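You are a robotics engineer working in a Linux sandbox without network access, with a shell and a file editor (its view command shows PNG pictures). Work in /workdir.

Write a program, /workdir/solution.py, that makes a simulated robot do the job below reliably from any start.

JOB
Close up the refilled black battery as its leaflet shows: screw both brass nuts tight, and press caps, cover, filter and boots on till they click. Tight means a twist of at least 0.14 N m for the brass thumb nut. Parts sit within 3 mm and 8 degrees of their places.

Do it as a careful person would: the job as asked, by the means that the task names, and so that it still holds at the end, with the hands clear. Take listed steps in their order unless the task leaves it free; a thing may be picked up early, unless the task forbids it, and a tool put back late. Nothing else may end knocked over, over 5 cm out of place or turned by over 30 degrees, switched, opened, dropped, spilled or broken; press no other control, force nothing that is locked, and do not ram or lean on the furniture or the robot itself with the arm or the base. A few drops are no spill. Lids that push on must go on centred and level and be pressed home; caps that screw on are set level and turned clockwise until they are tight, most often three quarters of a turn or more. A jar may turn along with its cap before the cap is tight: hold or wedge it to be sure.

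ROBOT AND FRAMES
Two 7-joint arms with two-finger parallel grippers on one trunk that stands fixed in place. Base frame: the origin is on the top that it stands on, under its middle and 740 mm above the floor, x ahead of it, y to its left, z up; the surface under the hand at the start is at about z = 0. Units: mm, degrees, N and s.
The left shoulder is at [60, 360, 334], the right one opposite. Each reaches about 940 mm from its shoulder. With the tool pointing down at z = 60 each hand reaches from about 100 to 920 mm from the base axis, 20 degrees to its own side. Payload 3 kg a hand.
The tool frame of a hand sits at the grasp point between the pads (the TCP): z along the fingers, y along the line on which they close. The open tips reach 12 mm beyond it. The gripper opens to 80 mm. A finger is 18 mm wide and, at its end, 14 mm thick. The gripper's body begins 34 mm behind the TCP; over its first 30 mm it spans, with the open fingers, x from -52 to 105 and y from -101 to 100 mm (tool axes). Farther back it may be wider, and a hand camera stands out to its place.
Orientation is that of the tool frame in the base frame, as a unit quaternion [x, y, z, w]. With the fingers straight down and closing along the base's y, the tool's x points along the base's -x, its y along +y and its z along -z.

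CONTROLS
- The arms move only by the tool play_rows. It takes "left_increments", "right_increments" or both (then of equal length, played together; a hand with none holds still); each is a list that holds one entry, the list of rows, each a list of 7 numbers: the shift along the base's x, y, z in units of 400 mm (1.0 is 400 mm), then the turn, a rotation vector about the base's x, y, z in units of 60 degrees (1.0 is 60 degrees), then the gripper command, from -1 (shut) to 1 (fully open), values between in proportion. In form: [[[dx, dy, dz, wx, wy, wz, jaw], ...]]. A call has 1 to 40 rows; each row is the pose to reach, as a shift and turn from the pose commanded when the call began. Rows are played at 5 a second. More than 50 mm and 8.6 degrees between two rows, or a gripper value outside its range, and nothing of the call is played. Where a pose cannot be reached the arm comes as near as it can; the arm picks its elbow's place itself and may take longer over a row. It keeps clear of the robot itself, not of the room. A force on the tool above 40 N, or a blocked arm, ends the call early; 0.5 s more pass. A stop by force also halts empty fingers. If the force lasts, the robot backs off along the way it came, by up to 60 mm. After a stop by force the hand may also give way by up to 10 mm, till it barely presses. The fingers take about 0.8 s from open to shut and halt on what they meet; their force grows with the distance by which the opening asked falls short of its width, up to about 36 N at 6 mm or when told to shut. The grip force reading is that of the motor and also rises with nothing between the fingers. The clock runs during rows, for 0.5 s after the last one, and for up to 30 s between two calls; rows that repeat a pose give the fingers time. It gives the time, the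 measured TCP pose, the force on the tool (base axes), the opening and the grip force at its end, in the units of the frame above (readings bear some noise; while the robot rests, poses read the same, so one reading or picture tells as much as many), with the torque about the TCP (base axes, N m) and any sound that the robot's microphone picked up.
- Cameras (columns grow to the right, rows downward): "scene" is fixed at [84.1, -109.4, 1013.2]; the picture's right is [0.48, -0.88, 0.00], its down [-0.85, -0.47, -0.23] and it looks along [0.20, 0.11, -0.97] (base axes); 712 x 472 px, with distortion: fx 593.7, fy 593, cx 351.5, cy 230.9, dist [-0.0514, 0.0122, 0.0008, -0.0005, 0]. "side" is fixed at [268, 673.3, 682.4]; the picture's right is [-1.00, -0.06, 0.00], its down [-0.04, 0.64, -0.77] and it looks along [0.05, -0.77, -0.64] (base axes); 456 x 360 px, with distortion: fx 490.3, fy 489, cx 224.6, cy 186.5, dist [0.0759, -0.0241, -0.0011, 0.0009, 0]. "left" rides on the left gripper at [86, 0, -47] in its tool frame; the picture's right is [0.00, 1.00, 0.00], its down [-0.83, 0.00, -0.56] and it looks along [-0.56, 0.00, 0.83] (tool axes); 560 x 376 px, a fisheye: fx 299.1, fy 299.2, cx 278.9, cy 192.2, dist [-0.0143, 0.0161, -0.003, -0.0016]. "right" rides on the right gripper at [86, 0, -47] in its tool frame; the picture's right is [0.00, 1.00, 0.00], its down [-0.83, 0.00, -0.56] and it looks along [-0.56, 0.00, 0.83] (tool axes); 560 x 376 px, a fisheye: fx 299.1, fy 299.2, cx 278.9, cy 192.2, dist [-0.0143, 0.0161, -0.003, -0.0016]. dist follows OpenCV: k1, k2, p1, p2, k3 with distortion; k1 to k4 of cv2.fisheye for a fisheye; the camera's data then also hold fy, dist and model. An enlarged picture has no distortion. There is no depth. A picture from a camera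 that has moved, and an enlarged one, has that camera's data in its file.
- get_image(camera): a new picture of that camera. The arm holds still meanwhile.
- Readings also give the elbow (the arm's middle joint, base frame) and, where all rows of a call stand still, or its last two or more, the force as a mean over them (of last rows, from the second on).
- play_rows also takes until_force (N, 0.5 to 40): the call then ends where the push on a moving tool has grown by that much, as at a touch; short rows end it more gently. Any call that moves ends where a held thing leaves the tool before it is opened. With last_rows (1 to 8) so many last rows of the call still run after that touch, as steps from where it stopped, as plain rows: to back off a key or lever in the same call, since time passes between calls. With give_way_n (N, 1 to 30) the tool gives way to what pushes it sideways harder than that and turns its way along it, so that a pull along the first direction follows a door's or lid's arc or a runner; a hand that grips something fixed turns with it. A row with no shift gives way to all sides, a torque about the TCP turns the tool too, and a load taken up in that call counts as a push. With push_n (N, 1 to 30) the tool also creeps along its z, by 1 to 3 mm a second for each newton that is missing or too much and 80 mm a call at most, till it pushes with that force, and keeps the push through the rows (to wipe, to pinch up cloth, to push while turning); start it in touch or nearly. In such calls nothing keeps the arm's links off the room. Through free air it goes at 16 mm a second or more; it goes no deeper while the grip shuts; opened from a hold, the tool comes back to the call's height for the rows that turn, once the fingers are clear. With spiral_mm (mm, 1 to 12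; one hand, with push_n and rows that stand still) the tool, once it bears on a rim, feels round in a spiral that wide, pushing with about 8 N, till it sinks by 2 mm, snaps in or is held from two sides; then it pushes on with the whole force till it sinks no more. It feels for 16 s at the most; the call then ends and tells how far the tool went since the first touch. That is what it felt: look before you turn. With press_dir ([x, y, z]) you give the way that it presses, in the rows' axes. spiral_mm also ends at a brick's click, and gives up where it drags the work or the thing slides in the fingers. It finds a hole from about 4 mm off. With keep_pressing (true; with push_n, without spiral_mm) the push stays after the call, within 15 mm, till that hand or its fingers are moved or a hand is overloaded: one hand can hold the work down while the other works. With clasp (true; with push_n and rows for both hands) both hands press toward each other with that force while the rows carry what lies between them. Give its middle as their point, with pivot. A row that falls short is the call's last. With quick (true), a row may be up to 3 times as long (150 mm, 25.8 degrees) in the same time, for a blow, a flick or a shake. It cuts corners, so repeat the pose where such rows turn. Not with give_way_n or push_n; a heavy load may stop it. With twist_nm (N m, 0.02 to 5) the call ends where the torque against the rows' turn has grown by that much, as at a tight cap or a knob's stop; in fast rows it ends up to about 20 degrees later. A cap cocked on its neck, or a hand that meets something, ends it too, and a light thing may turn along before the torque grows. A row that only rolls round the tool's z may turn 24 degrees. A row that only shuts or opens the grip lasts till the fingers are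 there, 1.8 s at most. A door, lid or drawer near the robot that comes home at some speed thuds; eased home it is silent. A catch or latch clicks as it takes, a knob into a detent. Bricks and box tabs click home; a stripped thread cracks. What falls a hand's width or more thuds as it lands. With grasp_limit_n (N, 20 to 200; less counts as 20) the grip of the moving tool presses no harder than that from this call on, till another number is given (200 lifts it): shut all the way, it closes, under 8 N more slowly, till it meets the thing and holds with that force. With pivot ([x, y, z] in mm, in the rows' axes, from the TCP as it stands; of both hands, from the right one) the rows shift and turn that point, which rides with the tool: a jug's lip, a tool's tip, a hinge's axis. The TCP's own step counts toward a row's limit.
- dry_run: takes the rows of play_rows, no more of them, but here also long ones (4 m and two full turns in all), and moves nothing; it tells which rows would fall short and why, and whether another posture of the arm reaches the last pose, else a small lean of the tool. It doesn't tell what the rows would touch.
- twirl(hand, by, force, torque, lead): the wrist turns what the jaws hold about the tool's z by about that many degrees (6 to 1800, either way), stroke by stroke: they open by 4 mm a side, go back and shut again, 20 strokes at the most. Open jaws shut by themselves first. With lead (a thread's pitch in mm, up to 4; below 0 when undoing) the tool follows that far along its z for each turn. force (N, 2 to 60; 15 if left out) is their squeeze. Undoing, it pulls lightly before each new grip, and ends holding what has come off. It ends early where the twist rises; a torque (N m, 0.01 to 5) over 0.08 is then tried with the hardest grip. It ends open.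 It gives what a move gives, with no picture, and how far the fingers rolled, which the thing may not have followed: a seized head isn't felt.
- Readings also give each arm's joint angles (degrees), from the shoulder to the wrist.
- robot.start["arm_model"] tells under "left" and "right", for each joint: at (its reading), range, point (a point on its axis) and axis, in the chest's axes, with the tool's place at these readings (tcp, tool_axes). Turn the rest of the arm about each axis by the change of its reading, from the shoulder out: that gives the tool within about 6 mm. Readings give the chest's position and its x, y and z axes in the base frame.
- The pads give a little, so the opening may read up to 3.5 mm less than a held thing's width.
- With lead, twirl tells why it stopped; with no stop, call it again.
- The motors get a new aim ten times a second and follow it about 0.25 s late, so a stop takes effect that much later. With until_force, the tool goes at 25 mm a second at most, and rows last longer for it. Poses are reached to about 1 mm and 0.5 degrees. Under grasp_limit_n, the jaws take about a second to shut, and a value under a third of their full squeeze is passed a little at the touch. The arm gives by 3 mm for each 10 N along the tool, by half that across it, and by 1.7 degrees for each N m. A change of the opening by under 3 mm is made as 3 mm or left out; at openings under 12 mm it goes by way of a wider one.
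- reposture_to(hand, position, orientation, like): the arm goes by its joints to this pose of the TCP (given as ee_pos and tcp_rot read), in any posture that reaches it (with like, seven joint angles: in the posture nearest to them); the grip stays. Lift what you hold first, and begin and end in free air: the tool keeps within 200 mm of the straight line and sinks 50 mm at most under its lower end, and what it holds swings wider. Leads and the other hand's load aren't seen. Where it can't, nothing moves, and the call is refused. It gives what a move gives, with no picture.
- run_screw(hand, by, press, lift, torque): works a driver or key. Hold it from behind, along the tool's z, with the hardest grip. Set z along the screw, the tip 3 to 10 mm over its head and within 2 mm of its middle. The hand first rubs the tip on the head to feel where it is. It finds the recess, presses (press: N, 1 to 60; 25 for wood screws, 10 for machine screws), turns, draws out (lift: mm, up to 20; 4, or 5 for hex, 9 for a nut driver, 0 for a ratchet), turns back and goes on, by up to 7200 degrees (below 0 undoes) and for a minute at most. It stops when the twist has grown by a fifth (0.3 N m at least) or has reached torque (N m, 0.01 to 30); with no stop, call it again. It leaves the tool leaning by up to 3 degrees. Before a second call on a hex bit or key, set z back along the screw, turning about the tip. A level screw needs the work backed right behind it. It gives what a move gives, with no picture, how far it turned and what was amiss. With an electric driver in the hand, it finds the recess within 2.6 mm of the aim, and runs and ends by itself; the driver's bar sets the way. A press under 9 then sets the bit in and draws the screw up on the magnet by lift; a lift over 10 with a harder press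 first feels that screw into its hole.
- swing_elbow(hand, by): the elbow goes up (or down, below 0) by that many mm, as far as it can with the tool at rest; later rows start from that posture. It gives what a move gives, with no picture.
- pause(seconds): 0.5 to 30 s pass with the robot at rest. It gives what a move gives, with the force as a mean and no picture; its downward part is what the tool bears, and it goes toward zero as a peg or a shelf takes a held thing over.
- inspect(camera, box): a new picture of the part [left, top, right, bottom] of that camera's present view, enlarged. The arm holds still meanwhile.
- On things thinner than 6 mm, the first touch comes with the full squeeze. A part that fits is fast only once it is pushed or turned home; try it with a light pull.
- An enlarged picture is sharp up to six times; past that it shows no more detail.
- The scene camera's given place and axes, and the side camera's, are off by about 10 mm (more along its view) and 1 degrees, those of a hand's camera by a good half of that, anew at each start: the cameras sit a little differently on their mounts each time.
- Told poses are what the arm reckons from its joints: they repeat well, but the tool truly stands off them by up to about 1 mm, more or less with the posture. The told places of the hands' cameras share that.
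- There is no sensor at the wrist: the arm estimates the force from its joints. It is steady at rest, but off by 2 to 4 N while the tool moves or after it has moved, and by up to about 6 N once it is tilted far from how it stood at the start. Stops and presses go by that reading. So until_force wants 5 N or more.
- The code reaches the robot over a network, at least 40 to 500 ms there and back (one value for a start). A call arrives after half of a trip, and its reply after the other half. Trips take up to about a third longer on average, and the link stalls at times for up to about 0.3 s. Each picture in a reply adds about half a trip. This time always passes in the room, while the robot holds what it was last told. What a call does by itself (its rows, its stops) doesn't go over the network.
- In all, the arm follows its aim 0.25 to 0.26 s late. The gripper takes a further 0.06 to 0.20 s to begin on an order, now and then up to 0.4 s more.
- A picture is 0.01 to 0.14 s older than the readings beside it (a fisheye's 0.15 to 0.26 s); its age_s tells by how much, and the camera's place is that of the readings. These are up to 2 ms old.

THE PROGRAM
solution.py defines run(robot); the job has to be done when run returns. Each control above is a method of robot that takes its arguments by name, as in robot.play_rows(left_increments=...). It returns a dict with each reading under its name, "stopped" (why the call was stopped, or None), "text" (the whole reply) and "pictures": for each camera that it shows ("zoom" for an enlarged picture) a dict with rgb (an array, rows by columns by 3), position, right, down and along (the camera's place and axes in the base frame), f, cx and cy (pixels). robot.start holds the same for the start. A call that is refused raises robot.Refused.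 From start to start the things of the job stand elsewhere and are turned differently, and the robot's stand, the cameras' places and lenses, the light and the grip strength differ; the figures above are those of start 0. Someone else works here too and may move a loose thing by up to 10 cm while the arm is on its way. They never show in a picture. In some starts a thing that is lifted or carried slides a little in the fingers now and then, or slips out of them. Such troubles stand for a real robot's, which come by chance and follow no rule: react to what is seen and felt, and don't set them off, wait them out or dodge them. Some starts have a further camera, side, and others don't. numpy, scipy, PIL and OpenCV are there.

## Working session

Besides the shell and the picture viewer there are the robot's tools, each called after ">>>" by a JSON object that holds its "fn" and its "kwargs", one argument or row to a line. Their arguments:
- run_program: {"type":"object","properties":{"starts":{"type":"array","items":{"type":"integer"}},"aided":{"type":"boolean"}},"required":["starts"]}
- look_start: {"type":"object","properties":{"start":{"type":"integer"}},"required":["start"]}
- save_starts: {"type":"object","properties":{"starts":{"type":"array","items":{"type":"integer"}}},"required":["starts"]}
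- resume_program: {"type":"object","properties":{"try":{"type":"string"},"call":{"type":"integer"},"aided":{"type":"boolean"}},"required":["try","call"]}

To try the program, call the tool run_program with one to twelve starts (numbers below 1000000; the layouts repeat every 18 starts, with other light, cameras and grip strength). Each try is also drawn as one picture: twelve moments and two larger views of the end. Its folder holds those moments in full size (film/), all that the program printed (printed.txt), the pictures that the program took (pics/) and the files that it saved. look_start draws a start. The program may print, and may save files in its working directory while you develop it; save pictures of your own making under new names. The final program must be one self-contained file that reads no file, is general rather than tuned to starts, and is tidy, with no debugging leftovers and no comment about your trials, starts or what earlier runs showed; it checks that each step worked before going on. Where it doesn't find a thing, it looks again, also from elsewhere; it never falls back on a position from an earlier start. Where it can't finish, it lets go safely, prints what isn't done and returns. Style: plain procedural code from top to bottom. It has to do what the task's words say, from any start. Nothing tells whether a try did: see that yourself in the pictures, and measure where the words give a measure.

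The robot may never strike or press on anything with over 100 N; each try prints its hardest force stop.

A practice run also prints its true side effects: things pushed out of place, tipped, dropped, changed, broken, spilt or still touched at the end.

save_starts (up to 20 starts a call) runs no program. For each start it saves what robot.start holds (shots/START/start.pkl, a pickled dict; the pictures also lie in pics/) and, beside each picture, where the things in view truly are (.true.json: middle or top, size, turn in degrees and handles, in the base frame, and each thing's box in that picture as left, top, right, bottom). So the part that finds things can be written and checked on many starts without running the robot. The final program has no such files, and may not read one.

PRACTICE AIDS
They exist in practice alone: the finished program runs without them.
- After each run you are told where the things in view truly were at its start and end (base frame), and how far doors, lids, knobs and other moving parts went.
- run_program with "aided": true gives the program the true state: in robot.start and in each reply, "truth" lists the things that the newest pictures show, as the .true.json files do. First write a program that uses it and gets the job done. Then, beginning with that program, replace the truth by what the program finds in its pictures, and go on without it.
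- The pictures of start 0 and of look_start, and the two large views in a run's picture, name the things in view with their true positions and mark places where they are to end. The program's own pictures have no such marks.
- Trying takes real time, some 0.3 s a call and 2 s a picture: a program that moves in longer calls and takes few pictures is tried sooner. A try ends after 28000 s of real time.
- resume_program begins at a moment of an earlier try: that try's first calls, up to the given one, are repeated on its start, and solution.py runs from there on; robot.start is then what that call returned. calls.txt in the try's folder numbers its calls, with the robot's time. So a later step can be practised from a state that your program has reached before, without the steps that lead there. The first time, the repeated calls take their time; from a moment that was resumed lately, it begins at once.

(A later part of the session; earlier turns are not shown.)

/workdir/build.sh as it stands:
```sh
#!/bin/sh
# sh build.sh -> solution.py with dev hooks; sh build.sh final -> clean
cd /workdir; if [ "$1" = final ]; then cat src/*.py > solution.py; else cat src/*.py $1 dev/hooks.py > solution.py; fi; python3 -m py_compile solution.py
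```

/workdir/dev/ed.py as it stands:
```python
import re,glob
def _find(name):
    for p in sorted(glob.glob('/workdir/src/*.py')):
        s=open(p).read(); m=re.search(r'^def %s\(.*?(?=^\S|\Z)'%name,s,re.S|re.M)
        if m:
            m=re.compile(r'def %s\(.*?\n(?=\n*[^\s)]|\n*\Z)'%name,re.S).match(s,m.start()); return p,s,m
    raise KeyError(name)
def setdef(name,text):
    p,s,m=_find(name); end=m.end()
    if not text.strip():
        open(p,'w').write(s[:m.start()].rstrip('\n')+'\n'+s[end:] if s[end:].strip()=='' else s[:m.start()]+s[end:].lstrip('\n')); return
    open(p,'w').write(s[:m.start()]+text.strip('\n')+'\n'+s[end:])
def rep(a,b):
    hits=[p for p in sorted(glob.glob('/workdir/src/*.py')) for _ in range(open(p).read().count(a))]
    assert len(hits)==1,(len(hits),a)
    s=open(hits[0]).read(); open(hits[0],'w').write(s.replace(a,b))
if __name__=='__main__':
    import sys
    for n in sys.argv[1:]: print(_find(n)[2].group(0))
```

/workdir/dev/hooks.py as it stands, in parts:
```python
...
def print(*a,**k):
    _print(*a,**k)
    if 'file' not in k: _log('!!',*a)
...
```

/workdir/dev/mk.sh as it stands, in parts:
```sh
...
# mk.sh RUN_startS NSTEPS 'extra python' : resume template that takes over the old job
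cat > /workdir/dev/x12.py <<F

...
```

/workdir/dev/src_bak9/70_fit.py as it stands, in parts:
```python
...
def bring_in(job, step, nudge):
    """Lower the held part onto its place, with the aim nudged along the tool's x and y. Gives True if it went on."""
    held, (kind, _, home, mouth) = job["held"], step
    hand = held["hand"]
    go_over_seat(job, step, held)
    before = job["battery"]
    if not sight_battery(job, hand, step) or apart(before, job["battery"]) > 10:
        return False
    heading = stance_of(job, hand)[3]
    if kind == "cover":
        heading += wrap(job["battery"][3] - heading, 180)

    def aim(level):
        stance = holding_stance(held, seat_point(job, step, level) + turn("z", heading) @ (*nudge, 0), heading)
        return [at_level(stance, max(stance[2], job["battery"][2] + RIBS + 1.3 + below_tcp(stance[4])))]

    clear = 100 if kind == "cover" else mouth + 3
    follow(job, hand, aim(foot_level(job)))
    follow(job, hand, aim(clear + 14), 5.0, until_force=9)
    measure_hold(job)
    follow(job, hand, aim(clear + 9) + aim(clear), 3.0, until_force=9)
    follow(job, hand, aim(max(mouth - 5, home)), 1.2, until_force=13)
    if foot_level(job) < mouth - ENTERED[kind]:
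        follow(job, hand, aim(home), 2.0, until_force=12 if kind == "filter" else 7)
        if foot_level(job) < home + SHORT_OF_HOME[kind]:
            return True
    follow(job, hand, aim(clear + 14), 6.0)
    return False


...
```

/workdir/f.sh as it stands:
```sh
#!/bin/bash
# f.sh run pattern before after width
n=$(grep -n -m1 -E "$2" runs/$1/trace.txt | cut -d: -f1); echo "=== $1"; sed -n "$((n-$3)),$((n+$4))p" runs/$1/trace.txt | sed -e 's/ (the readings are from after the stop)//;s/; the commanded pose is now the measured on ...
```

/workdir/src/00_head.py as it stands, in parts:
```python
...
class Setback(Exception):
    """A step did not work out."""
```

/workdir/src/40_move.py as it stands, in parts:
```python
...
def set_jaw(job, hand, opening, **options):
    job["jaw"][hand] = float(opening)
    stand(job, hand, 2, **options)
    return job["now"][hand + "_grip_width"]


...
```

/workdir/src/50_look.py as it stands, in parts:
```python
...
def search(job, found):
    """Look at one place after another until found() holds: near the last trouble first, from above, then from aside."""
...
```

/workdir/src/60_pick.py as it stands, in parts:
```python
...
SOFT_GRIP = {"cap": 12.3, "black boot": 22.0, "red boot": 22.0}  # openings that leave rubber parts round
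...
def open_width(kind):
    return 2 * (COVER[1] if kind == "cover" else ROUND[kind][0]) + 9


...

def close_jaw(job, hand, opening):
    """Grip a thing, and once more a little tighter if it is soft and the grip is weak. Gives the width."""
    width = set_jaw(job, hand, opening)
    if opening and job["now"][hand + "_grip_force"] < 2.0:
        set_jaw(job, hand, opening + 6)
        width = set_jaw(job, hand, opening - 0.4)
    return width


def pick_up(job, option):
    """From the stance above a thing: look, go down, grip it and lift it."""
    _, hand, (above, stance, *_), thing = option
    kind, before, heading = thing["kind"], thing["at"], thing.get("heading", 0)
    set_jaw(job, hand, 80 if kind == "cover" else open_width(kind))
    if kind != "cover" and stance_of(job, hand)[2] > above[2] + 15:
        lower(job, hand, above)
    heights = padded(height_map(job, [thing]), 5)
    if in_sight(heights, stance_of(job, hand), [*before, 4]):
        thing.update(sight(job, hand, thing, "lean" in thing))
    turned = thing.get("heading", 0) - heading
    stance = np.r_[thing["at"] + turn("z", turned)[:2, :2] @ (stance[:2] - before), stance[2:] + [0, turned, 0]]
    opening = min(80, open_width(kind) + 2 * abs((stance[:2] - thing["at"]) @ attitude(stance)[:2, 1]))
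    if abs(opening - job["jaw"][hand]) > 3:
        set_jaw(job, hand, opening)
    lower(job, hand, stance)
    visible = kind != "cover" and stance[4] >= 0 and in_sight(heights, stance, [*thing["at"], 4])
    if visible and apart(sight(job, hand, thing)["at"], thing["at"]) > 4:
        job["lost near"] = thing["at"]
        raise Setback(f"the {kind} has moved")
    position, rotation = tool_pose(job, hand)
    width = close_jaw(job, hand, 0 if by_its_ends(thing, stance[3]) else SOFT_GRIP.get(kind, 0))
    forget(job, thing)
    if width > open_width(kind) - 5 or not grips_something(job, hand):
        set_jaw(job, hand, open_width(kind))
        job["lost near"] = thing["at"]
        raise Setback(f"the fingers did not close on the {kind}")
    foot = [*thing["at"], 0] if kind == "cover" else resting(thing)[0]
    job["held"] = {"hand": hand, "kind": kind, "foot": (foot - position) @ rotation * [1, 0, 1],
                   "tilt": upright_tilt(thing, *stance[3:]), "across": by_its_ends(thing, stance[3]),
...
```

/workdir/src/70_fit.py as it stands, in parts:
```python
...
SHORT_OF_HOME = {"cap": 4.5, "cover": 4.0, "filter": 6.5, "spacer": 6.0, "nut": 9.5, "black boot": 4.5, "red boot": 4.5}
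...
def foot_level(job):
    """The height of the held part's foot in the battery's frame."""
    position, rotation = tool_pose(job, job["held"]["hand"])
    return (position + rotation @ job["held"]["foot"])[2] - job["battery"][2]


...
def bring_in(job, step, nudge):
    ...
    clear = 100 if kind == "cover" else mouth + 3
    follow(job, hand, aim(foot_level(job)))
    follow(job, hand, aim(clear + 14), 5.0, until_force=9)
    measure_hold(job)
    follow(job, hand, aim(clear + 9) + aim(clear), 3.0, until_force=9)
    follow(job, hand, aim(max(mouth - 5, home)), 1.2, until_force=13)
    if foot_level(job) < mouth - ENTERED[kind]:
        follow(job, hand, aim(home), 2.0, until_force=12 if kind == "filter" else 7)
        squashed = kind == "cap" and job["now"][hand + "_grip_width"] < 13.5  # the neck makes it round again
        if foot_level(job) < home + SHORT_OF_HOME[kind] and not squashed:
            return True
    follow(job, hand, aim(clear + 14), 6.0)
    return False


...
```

```bash
cd /workdir && cat > dev/u13.py <<'E'
import re,glob,sys
for f in sorted(sum([glob.glob('/workdir/runs/%s*/trace.txt'%a) for a in sys.argv[1:]],[])):
    L=open(f).read().split('\n'); H={'l':[80],'r':[80]}; out=[]
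    for i,l in enumerate(L):
        if l.startswith('== STEP cover') or 'sight cover' in l: break
        g=re.search(r' ([lr]) \[(.*?)\] F \[(.*?)\].* w ([\d.]+) ([\d.]+)',l)
        if not g: continue
        w=float(g[4]); h=H[g[1]]
        if abs(w-h[-1])>2.5:
            if 'close_jaw' in l and w<15: out.append('%s%.0f>%s>%s'%(g[1],h[-2],h[-1],w))
            h.append(w)
    print(f.split('/')[-2][9:],' '.join(out))
E
python3 dev/u13.py 050_start15
```

```text
151 r80>23.0>12.8 r0>23.0>12.8 r0>23.0>12.8 r0>23.0>12.8 r0>23.0>12.8 r0>23.0>12.8
152 r80>23.4>13.2 r13>18.0>12.3 r0>23.1>12.9 r0>23.1>12.9 r0>23.1>12.9 r80>23.4>13.2 l80>23.1>12.9 r0>23.1>12.9 l22>51.6>7.8 r0>23.1>12.9
153 r80>23.2>13.0 r0>23.0>12.8 r0>23.0>12.8 r0>23.0>12.8 r0>23.0>12.8 r0>23.0>13.0
154 r80>23.2>11.8 r0>23.2>12.5 r0>23.2>12.5 r12>18.6>14.4 r80>23.6>11.8 r0>23.2>12.5 r0>23.2>12.5 r12>18.6>11.4 r80>23.2>11.8 r12>22.4>12.2 l80>22.4>12.2 l80>22.4>11.8 r80>22.8>12.5
155 r80>22.6>11.7 r0>23.0>12.5 r0>23.0>12.5 l80>22.6>11.3 l0>23.0>12.5 l12>18.7>10.9 l80>23.0>12.9 r0>23.0>12.5 r80>22.6>12.5
156 r80>23.1>12.9 r13>18.7>10.9 r80>22.4>10.2 l80>22.4>11.2 l80>22.8>11.9 l0>23.1>12.6 r13>23.1>12.9 r80>22.8>11.6 r0>23.1>12.6 r13>22.8>11.9 l80>22.8>11.9 l80>22.4>11.6
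157 l80>22.7>9.2 l0>23.0>13.0 l0>23.0>12.8 l0>23.0>12.8 r80>23.6>12.1 r0>23.0>12.8 r80>23.4>11.2 r11>18.5>11.7
158 r80>22.7>12.2 r0>23.0>12.8 r80>23.0>13.0 r0>23.0>13.0 r0>23.0>13.0 r80>23.4>12.1 r0>23.0>12.8 r80>23.0>12.8
159 r80>22.7>12.2 r0>23.1>12.8 r0>23.1>12.8 r13>18.9>14.7 r80>23.1>12.8 r13>17.8>12.0 r0>23.1>12.8 r0>23.1>12.8 r13>18.9>12.0 l80>23.1>12.8 l13>17.8>12.2 r0>23.1>12.8 r13>17.8>11.8
```

```bash
cd /workdir && python3 - <<'E'
import sys,re; sys.path.insert(0,'/workdir/dev')
from ed import *
p='/workdir/src/60_pick.py'; s=open(p).read()
a=s.index('def close_jaw'); b=s.index('def pick_up'); s=s[:a]+s[b:]; s=s.replace('width = close_jaw(','width = set_jaw('); open(p,'w').write(s)
rep('''    set_jaw(job, hand, 80 if kind == "cover" else open_width(kind))
''','''    if kind in SOFT_GRIP and job["jaw"][hand]:
        set_jaw(job, hand, 0)  # the jaws keep more closely to an opening after they have been shut
    set_jaw(job, hand, 80 if kind == "cover" else open_width(kind))
''')
rep('''        squashed = kind == "cap" and job["now"][hand + "_grip_width"] < 13.5  # the neck makes it round again
        if foot_level(job) < home + SHORT_OF_HOME[kind] and not squashed:
''','''        if foot_level(job) < home + SHORT_OF_HOME[kind]:
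            if kind == "cap" and job["now"][hand + "_grip_width"] < 13.5:  # on the neck it would be round again
                raise Setback("the cap has slid back in the fingers")
''')
E
sh build.sh; ./f.sh 050_start144 'limit' 7 3 150;  ./f.sh 050_start160 'limit' 5 1 150; grep -B1 -A1 "limit" runs/050_start15[368]/trace.txt | sed -e 's/ (the readings.*measured one//;s/Tz [-0-9.]* //;s/runs.050_start//;s/.trace.txt//;s/the force on the tool passed its limit at/LIMIT/' | cut -c1-190; ./f.sh 050_start154 'blocked' 6 1 170
```

```text
=== 050_start144
500 810.8 travel<slide_cover  l [427.4,67.5,147.6] F [-0.5,0.1,0.3] w 79.6 0.0  
501 812.8 travel<slide_cover  l [413.9,69.3,97.2] F [0.9,-0.7,0.8] w 79.6 0.0  
  chose (6.5,'left',[374.0,169.0,27.0,-165.0,0.0],[8,14,29,145,-16,24,-139])
502 814.2 slide_cover  l [413.8,69.3,97.2] F [0.9,-0.7,0.8] w 39.6 0.0  
503 817.6 lower<slide_cover  l [414.2,69.0,39.4] F [0.0,0.4,1.9] w 39.6 0.1  
504 819.3 lower<slide_cover  l [413.3,69.3,30.3] F [0.3,0.3,1.6] w 39.6 0.0  
505 822.0 slide_cover  l [413.1,69.2,26.9] F [0.8,-0.7,1.1] w 39.6 0.1  stopped in row 11: TOUCH
506 824.2 slide_cover  l [414.3,69.7,26.9] F [0.7,0.2,0.3] w 39.6 0.0  stopped in row 8: LIMIT 40 N
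!! cover: stopped in row 8: LIMIT 40 N
508 826.2 recover  l [413.2,69.3,169.9] F [0.2,0.0,-1.1] w 39.6 0.1  
  chose None
=== 050_start160
  chose (2.8,'left',[401.0,58.0,27.0,-5.0,0.0],[25,17,14,138,-9,26,42])
300 481.9 slide_cover  l [440.0,38.2,97.0] F [-0.7,-0.2,-1.8] w 39.6 0.1  
301 485.4 lower<slide_cover  l [441.0,37.9,39.7] F [-0.7,-0.1,0.1] w 39.6 0.1  
302 487.1 lower<slide_cover  l [440.3,37.8,30.6] F [-0.8,0.0,-0.3] w 39.6 0.1  
303 490.1 slide_cover  l [440.7,37.8,27.3] F [-0.2,-0.6,0.4] w 39.6 0.0  stopped in row 12: TOUCH
304 494.0 slide_cover  l [401.6,57.8,27.4] F [0.7,0.1,0.4] w 39.6 0.0  stopped in row 14: LIMIT 40 N
!! cover: stopped in row 14: LIMIT 40 N
153-86 126.2 press_on_top  r [212.1, -58.2, 104.8] F [-0.2, -0.5, 0.6] w 0.0 26.7  stopped in row 10 (right hand): TOUCH
153:87 128.1 press<press_on_top  r [212.7, -57.5, 103.4] F [0.1, 1.5, 2.5] w 0.0 0.2  heard: snap | stopped in row 7 (right hand): LIMIT 48 N
153-89 129.5 press_on_top  r [213.2, -57.4, 128.0] F [0.4, 1.7, -0.4] w 0.0 0.2  
--
153-115 169.7 press_on_top  r [235.7, -55.8, 104.5] F [0.1, 0.4, 0.9] w 0.0 27.0  stopped in row 11 (right hand): TOUCH
153:116 172.0 press<press_on_top  r [236.0, -55.1, 103.4] F [0.8, 0.8, 0.7] w 7.4 0.1  heard: snap | stopped in row 8 (right hand): LIMIT 43 N
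153-118 173.7 press_on_top  r [235.9, -55.2, 127.3] F [0.8, -0.4, -1.2] w 0.0 0.1  
--
153-180 266.9 press_on_top  r [282.0, -52.2, 104.4] F [0.4, 1.6, 2.8] w 0.0 27.6  stopped in row 9 (right hand): TOUCH
153:181 268.7 press<press_on_top  r [282.3, -51.8, 103.6] F [1.4, -0.1, 2.4] w 0.2 0.6  heard: snap | stopped in row 6 (right hand): LIMIT 69 N
153-183 270.1 press_on_top  r [282.0, -51.6, 128.0] F [0.1, 0.2, -0.4] w 0.0 0.2  
--
156-497 796.9 lower<pick_up  r [292.3, 168.3, 17.7] F [2.6, -1.5, 1.9] w 52.7 0.1  
156:498 797.9 close_jaw<pick_up  r [292.3, 168.4, 18.0] F [3.2, -0.8, -0.2] w 53.0 1.2  stopped in row 1 (right hand): LIMIT 40 N
156-499 799.4 pick_up<fetch  r [292.2, 168.4, 17.8] F [2.6, -1.3, -0.2] w 53.0 0.0  
--
158-244 378.9 press_on_top  r [280.1, -54.6, 104.6] F [-1.0, -0.7, 2.5] w 0.0 28.2  stopped in row 12 (right hand): TOUCH
158:245 381.0 press<press_on_top  r [279.4, -53.7, 103.5] F [-2.4, -0.1, 3.4] w 0.9 0.1  heard: snap | stopped in row 7 (right hand): LIMIT 40 N
158-247 382.4 press_on_top  r [279.9, -54.0, 128.1] F [-1.0, -0.3, 0.6] w 0.0 0.0  
--
158-  sight black boot [ 400.7 -157.3] 0.59
158:626 1082.9 close_jaw<pick_up  r [402.8, -156.2, 20.2] F [-1.9, -0.8, 4.1] w 19.8 35.8  stopped in row 1 (right hand): LIMIT 44 N
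158-627 1084.6 pick_up<move_part  r [400.7, -156.7, 55.4] F [-2.5, -0.5, -0.7] w 19.4 35.6  
=== 050_start154
820 1364.7 put_down<move_part  l [159.9,-180.4,36.3] F [-1.5,-4.6,2.2] w 22.4 3.0  
821 1367.7 put_down<move_part  l [159.9,-181.0,28.4] F [-1.1,-3.1,0.6] w 22.4 2.0  
822 1368.8 let_go<put_down  l [159.9,-181.0,28.3] F [-1.1,-3.2,0.6] w 35.3 0.1  
823 1371.0 put_down<move_part  l [159.9,-181.0,28.3] F [-1.1,-3.1,0.6] w 35.3 0.1  
825 1372.4 put_down<move_part  l [159.8,-181.0,107.8] F [-0.5,-4.2,-0.6] w 35.3 0.1  
827 1375.5 travel<look_down  l [175.5,-183.5,192.2] F [1.0,-2.4,-3.4] w 35.3 0.1  
828 1377.5 travel<look_down  l [187.4,-185.2,249.5] F [1.5,-3.1,-1.6] w 35.3 0.0  stopped in row 8: the arm was blocked (arm near the other arm)
!! red boot: stopped in row 8: the arm was blocked (arm near the other arm)
```

```bash
cd /workdir && cat > dev/u14.py <<'E'
import re,glob,sys
for f in sorted(sum([glob.glob('/workdir/runs/%s*/trace.txt'%a) for a in sys.argv[1:]],[])):
    L=open(f).read().split('\n'); out=[]; pend=[]; rows=[]
    for i,l in enumerate(L):
        g=re.search(r'limit at (\d+) N',l)
        if g and l[0].isdigit(): pend.append(l.split()[2].replace('press<press_on_top','top').replace('press<set_on','held')+':'+g[1]+'s'*('snap' in l))
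        if l.startswith('== STEP'):
            out+=[l.split()[2]+'/'+p for p in pend]; pend=[]
    if out: print(f.split('/')[-2].replace('_start','/'),' '.join(out))
E
python3 dev/u14.py 02 03 04 05 | cut -c1-200; cat dev/u5.py | head -20; grep "press<press_on_top" runs/050_start153/trace.txt | cut -c1-140;  grep "press<press_on_top" runs/050_start151/trace.txt | cut -c1-140
```

```text
021/18 cover/held:78s
027/40 cap/top:40s
027/48 cap/move_part<fetch:102
028/48 cover/held:72
030/57 filter/top:40s
030/63 cap/top:44s
030/65 cover/slide_cover<fetch:40
031/67 cap/bring_in<set_on:40
031/70 cap/bring_in<set_on:40
031/71 black/held:40s
031/80 cap/take_posture<park:68 cap/take_posture<park:154
035/112 cap/top:50s
035/70 cover/slide_cover<fetch:40
035/76 cover/top:61
037/118 cover/slide_cover<fetch:40
042/130 cap/top:44s
042/133 cover/held:41s
042/135 cap/top:40s cover/held:73s
042/136 cap/top:44s
049/142 cover/slide_cover<fetch:40
049/145 black/close_jaw<pick_up:67
050/144 cover/slide_cover<fetch:40
050/153 cap/top:48s cap/top:43s cap/top:69s
050/156 cover/close_jaw<pick_up:40
050/158 cap/top:40s black/close_jaw<pick_up:44
050/160 cover/slide_cover<fetch:40
import glob,re,sys
import numpy as np
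for f in sorted(sum((glob.glob(f'/workdir/runs/{p}*/trace.txt') for p in sys.argv[1:]),[])):
    caps=[]; cur=None; cov=''; early=''; g=0
    for l in open(f):
        m=re.match(r'(\d+) ([\d.]+) (\S*) (\S*) ([lr]) \[([^\]]*)\] F \[([^\]]*)\]',l)
        if m:
            p=np.array(eval(m[6]));F=eval(m[7])
            if m[3].startswith('press<press_on'): cur=(m[5],p[2])
            if 'snap' in l and not m[3].startswith('press<'): early='*'+m[3][:2]
            if m[3].startswith('pick_up') and p[2]<30: g=p[2]
            if m[3].startswith('press<set_on') and len(caps)==6 and not cov.endswith('.'): cov+=f' {p[2]-g:.1f}/{F[2]:.0f}'+('s' if 'snap' in l else '')
        if l.startswith('== STEP cap True'): caps.append((f'{cur[0]}{cur[1]-100:.1f}' if cur else '-')+early); cur=None; early=''
        if l.startswith('== STEP cover'): cov+='.'
    print(f.split('/')[-2].replace('start',''),*caps,'|',cov)
87 128.1 press<press_on_top  r [212.7, -57.5, 103.4] F [0.1, 1.5, 2.5] Tz 0.02 w 0.0 0.2  heard: snap | stopped in row 7 (right hand): the f
116 172.0 press<press_on_top  r [236.0, -55.1, 103.4] F [0.8, 0.8, 0.7] Tz -0.11 w 7.4 0.1  heard: snap | stopped in row 8 (right hand): the
149 221.2 press<press_on_top  r [259.9, -52.5, 103.2] F [0.0, -0.4, 2.8] Tz 0.03 w 0.0 27.2  heard: snap | stopped in row 9 (right hand): TO
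181 268.7 press<press_on_top  r [282.3, -51.8, 103.6] F [1.4, -0.1, 2.4] Tz 0.04 w 0.2 0.6  heard: snap | stopped in row 6 (right hand): the
212 320.5 press<press_on_top  r [304.9, -49.6, 103.5] F [0.6, -0.5, 5.6] Tz -0.01 w 0.0 27.0  heard: snap | stopped in row 14 (right hand): 
242 371.3 press<press_on_top  r [329.0, -47.4, 103.5] F [0.1, -0.3, 2.4] Tz 0.02 w 0.0 27.2  heard: snap | stopped in row 15 (right hand): T
296 466.2 press<press_on_top  r [266.2, -1.8, 116.4] F [0.4, 1.0, 1.9] Tz 0.05 w 0.0 27.0  heard: snap | stopped in row 20 (right hand): TOU
86 114.4 press<press_on_top  r [108.0, 35.6, 103.6] F [-0.3, -0.1, 0.5] Tz -0.01 w 0.0 33.0  heard: snap | stopped in row 12 (right hand): T
115 155.1 press<press_on_top  r [129.2, 26.3, 103.3] F [-0.9, -0.9, 5.9] Tz -0.02 w 0.0 32.3  heard: snap | stopped in row 10 (right hand): 
144 195.2 press<press_on_top  r [151.2, 16.8, 103.5] F [-0.1, -0.6, 2.5] Tz 0.06 w 0.0 32.0  heard: snap | stopped in row 7 (right hand): TO
173 235.1 press<press_on_top  r [172.4, 6.9, 103.4] F [-0.9, -0.4, 3.1] Tz 0.02 w 0.0 32.8  heard: snap | stopped in row 5 (right hand): TOU
203 277.1 press<press_on_top  r [193.9, -2.5, 103.6] F [0.1, -0.9, 5.4] Tz 0.12 w 0.0 32.2  heard: snap | stopped in row 9 (right hand): TOU
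236 327.4 press<press_on_top  r [215.9, -12.1, 103.4] F [0.8, 1.1, 0.0] Tz 0.07 w 0.0 32.3  heard: snap | stopped in row 15 (right hand): TO
272 385.9 press<press_on_top  r [162.1, 11.9, 107.2] F [-1.0, 0.6, 1.1] Tz 0.14 w 0.0 32.6  heard: snap | stopped in row 11 (right hand): TO
302 429.9 press<press_on_top  r [182.5, 58.0, 116.3] F [-0.7, 0.4, 2.5] Tz 0.05 w 0.0 32.9  heard: snap | stopped in row 15 (right hand): TO
```

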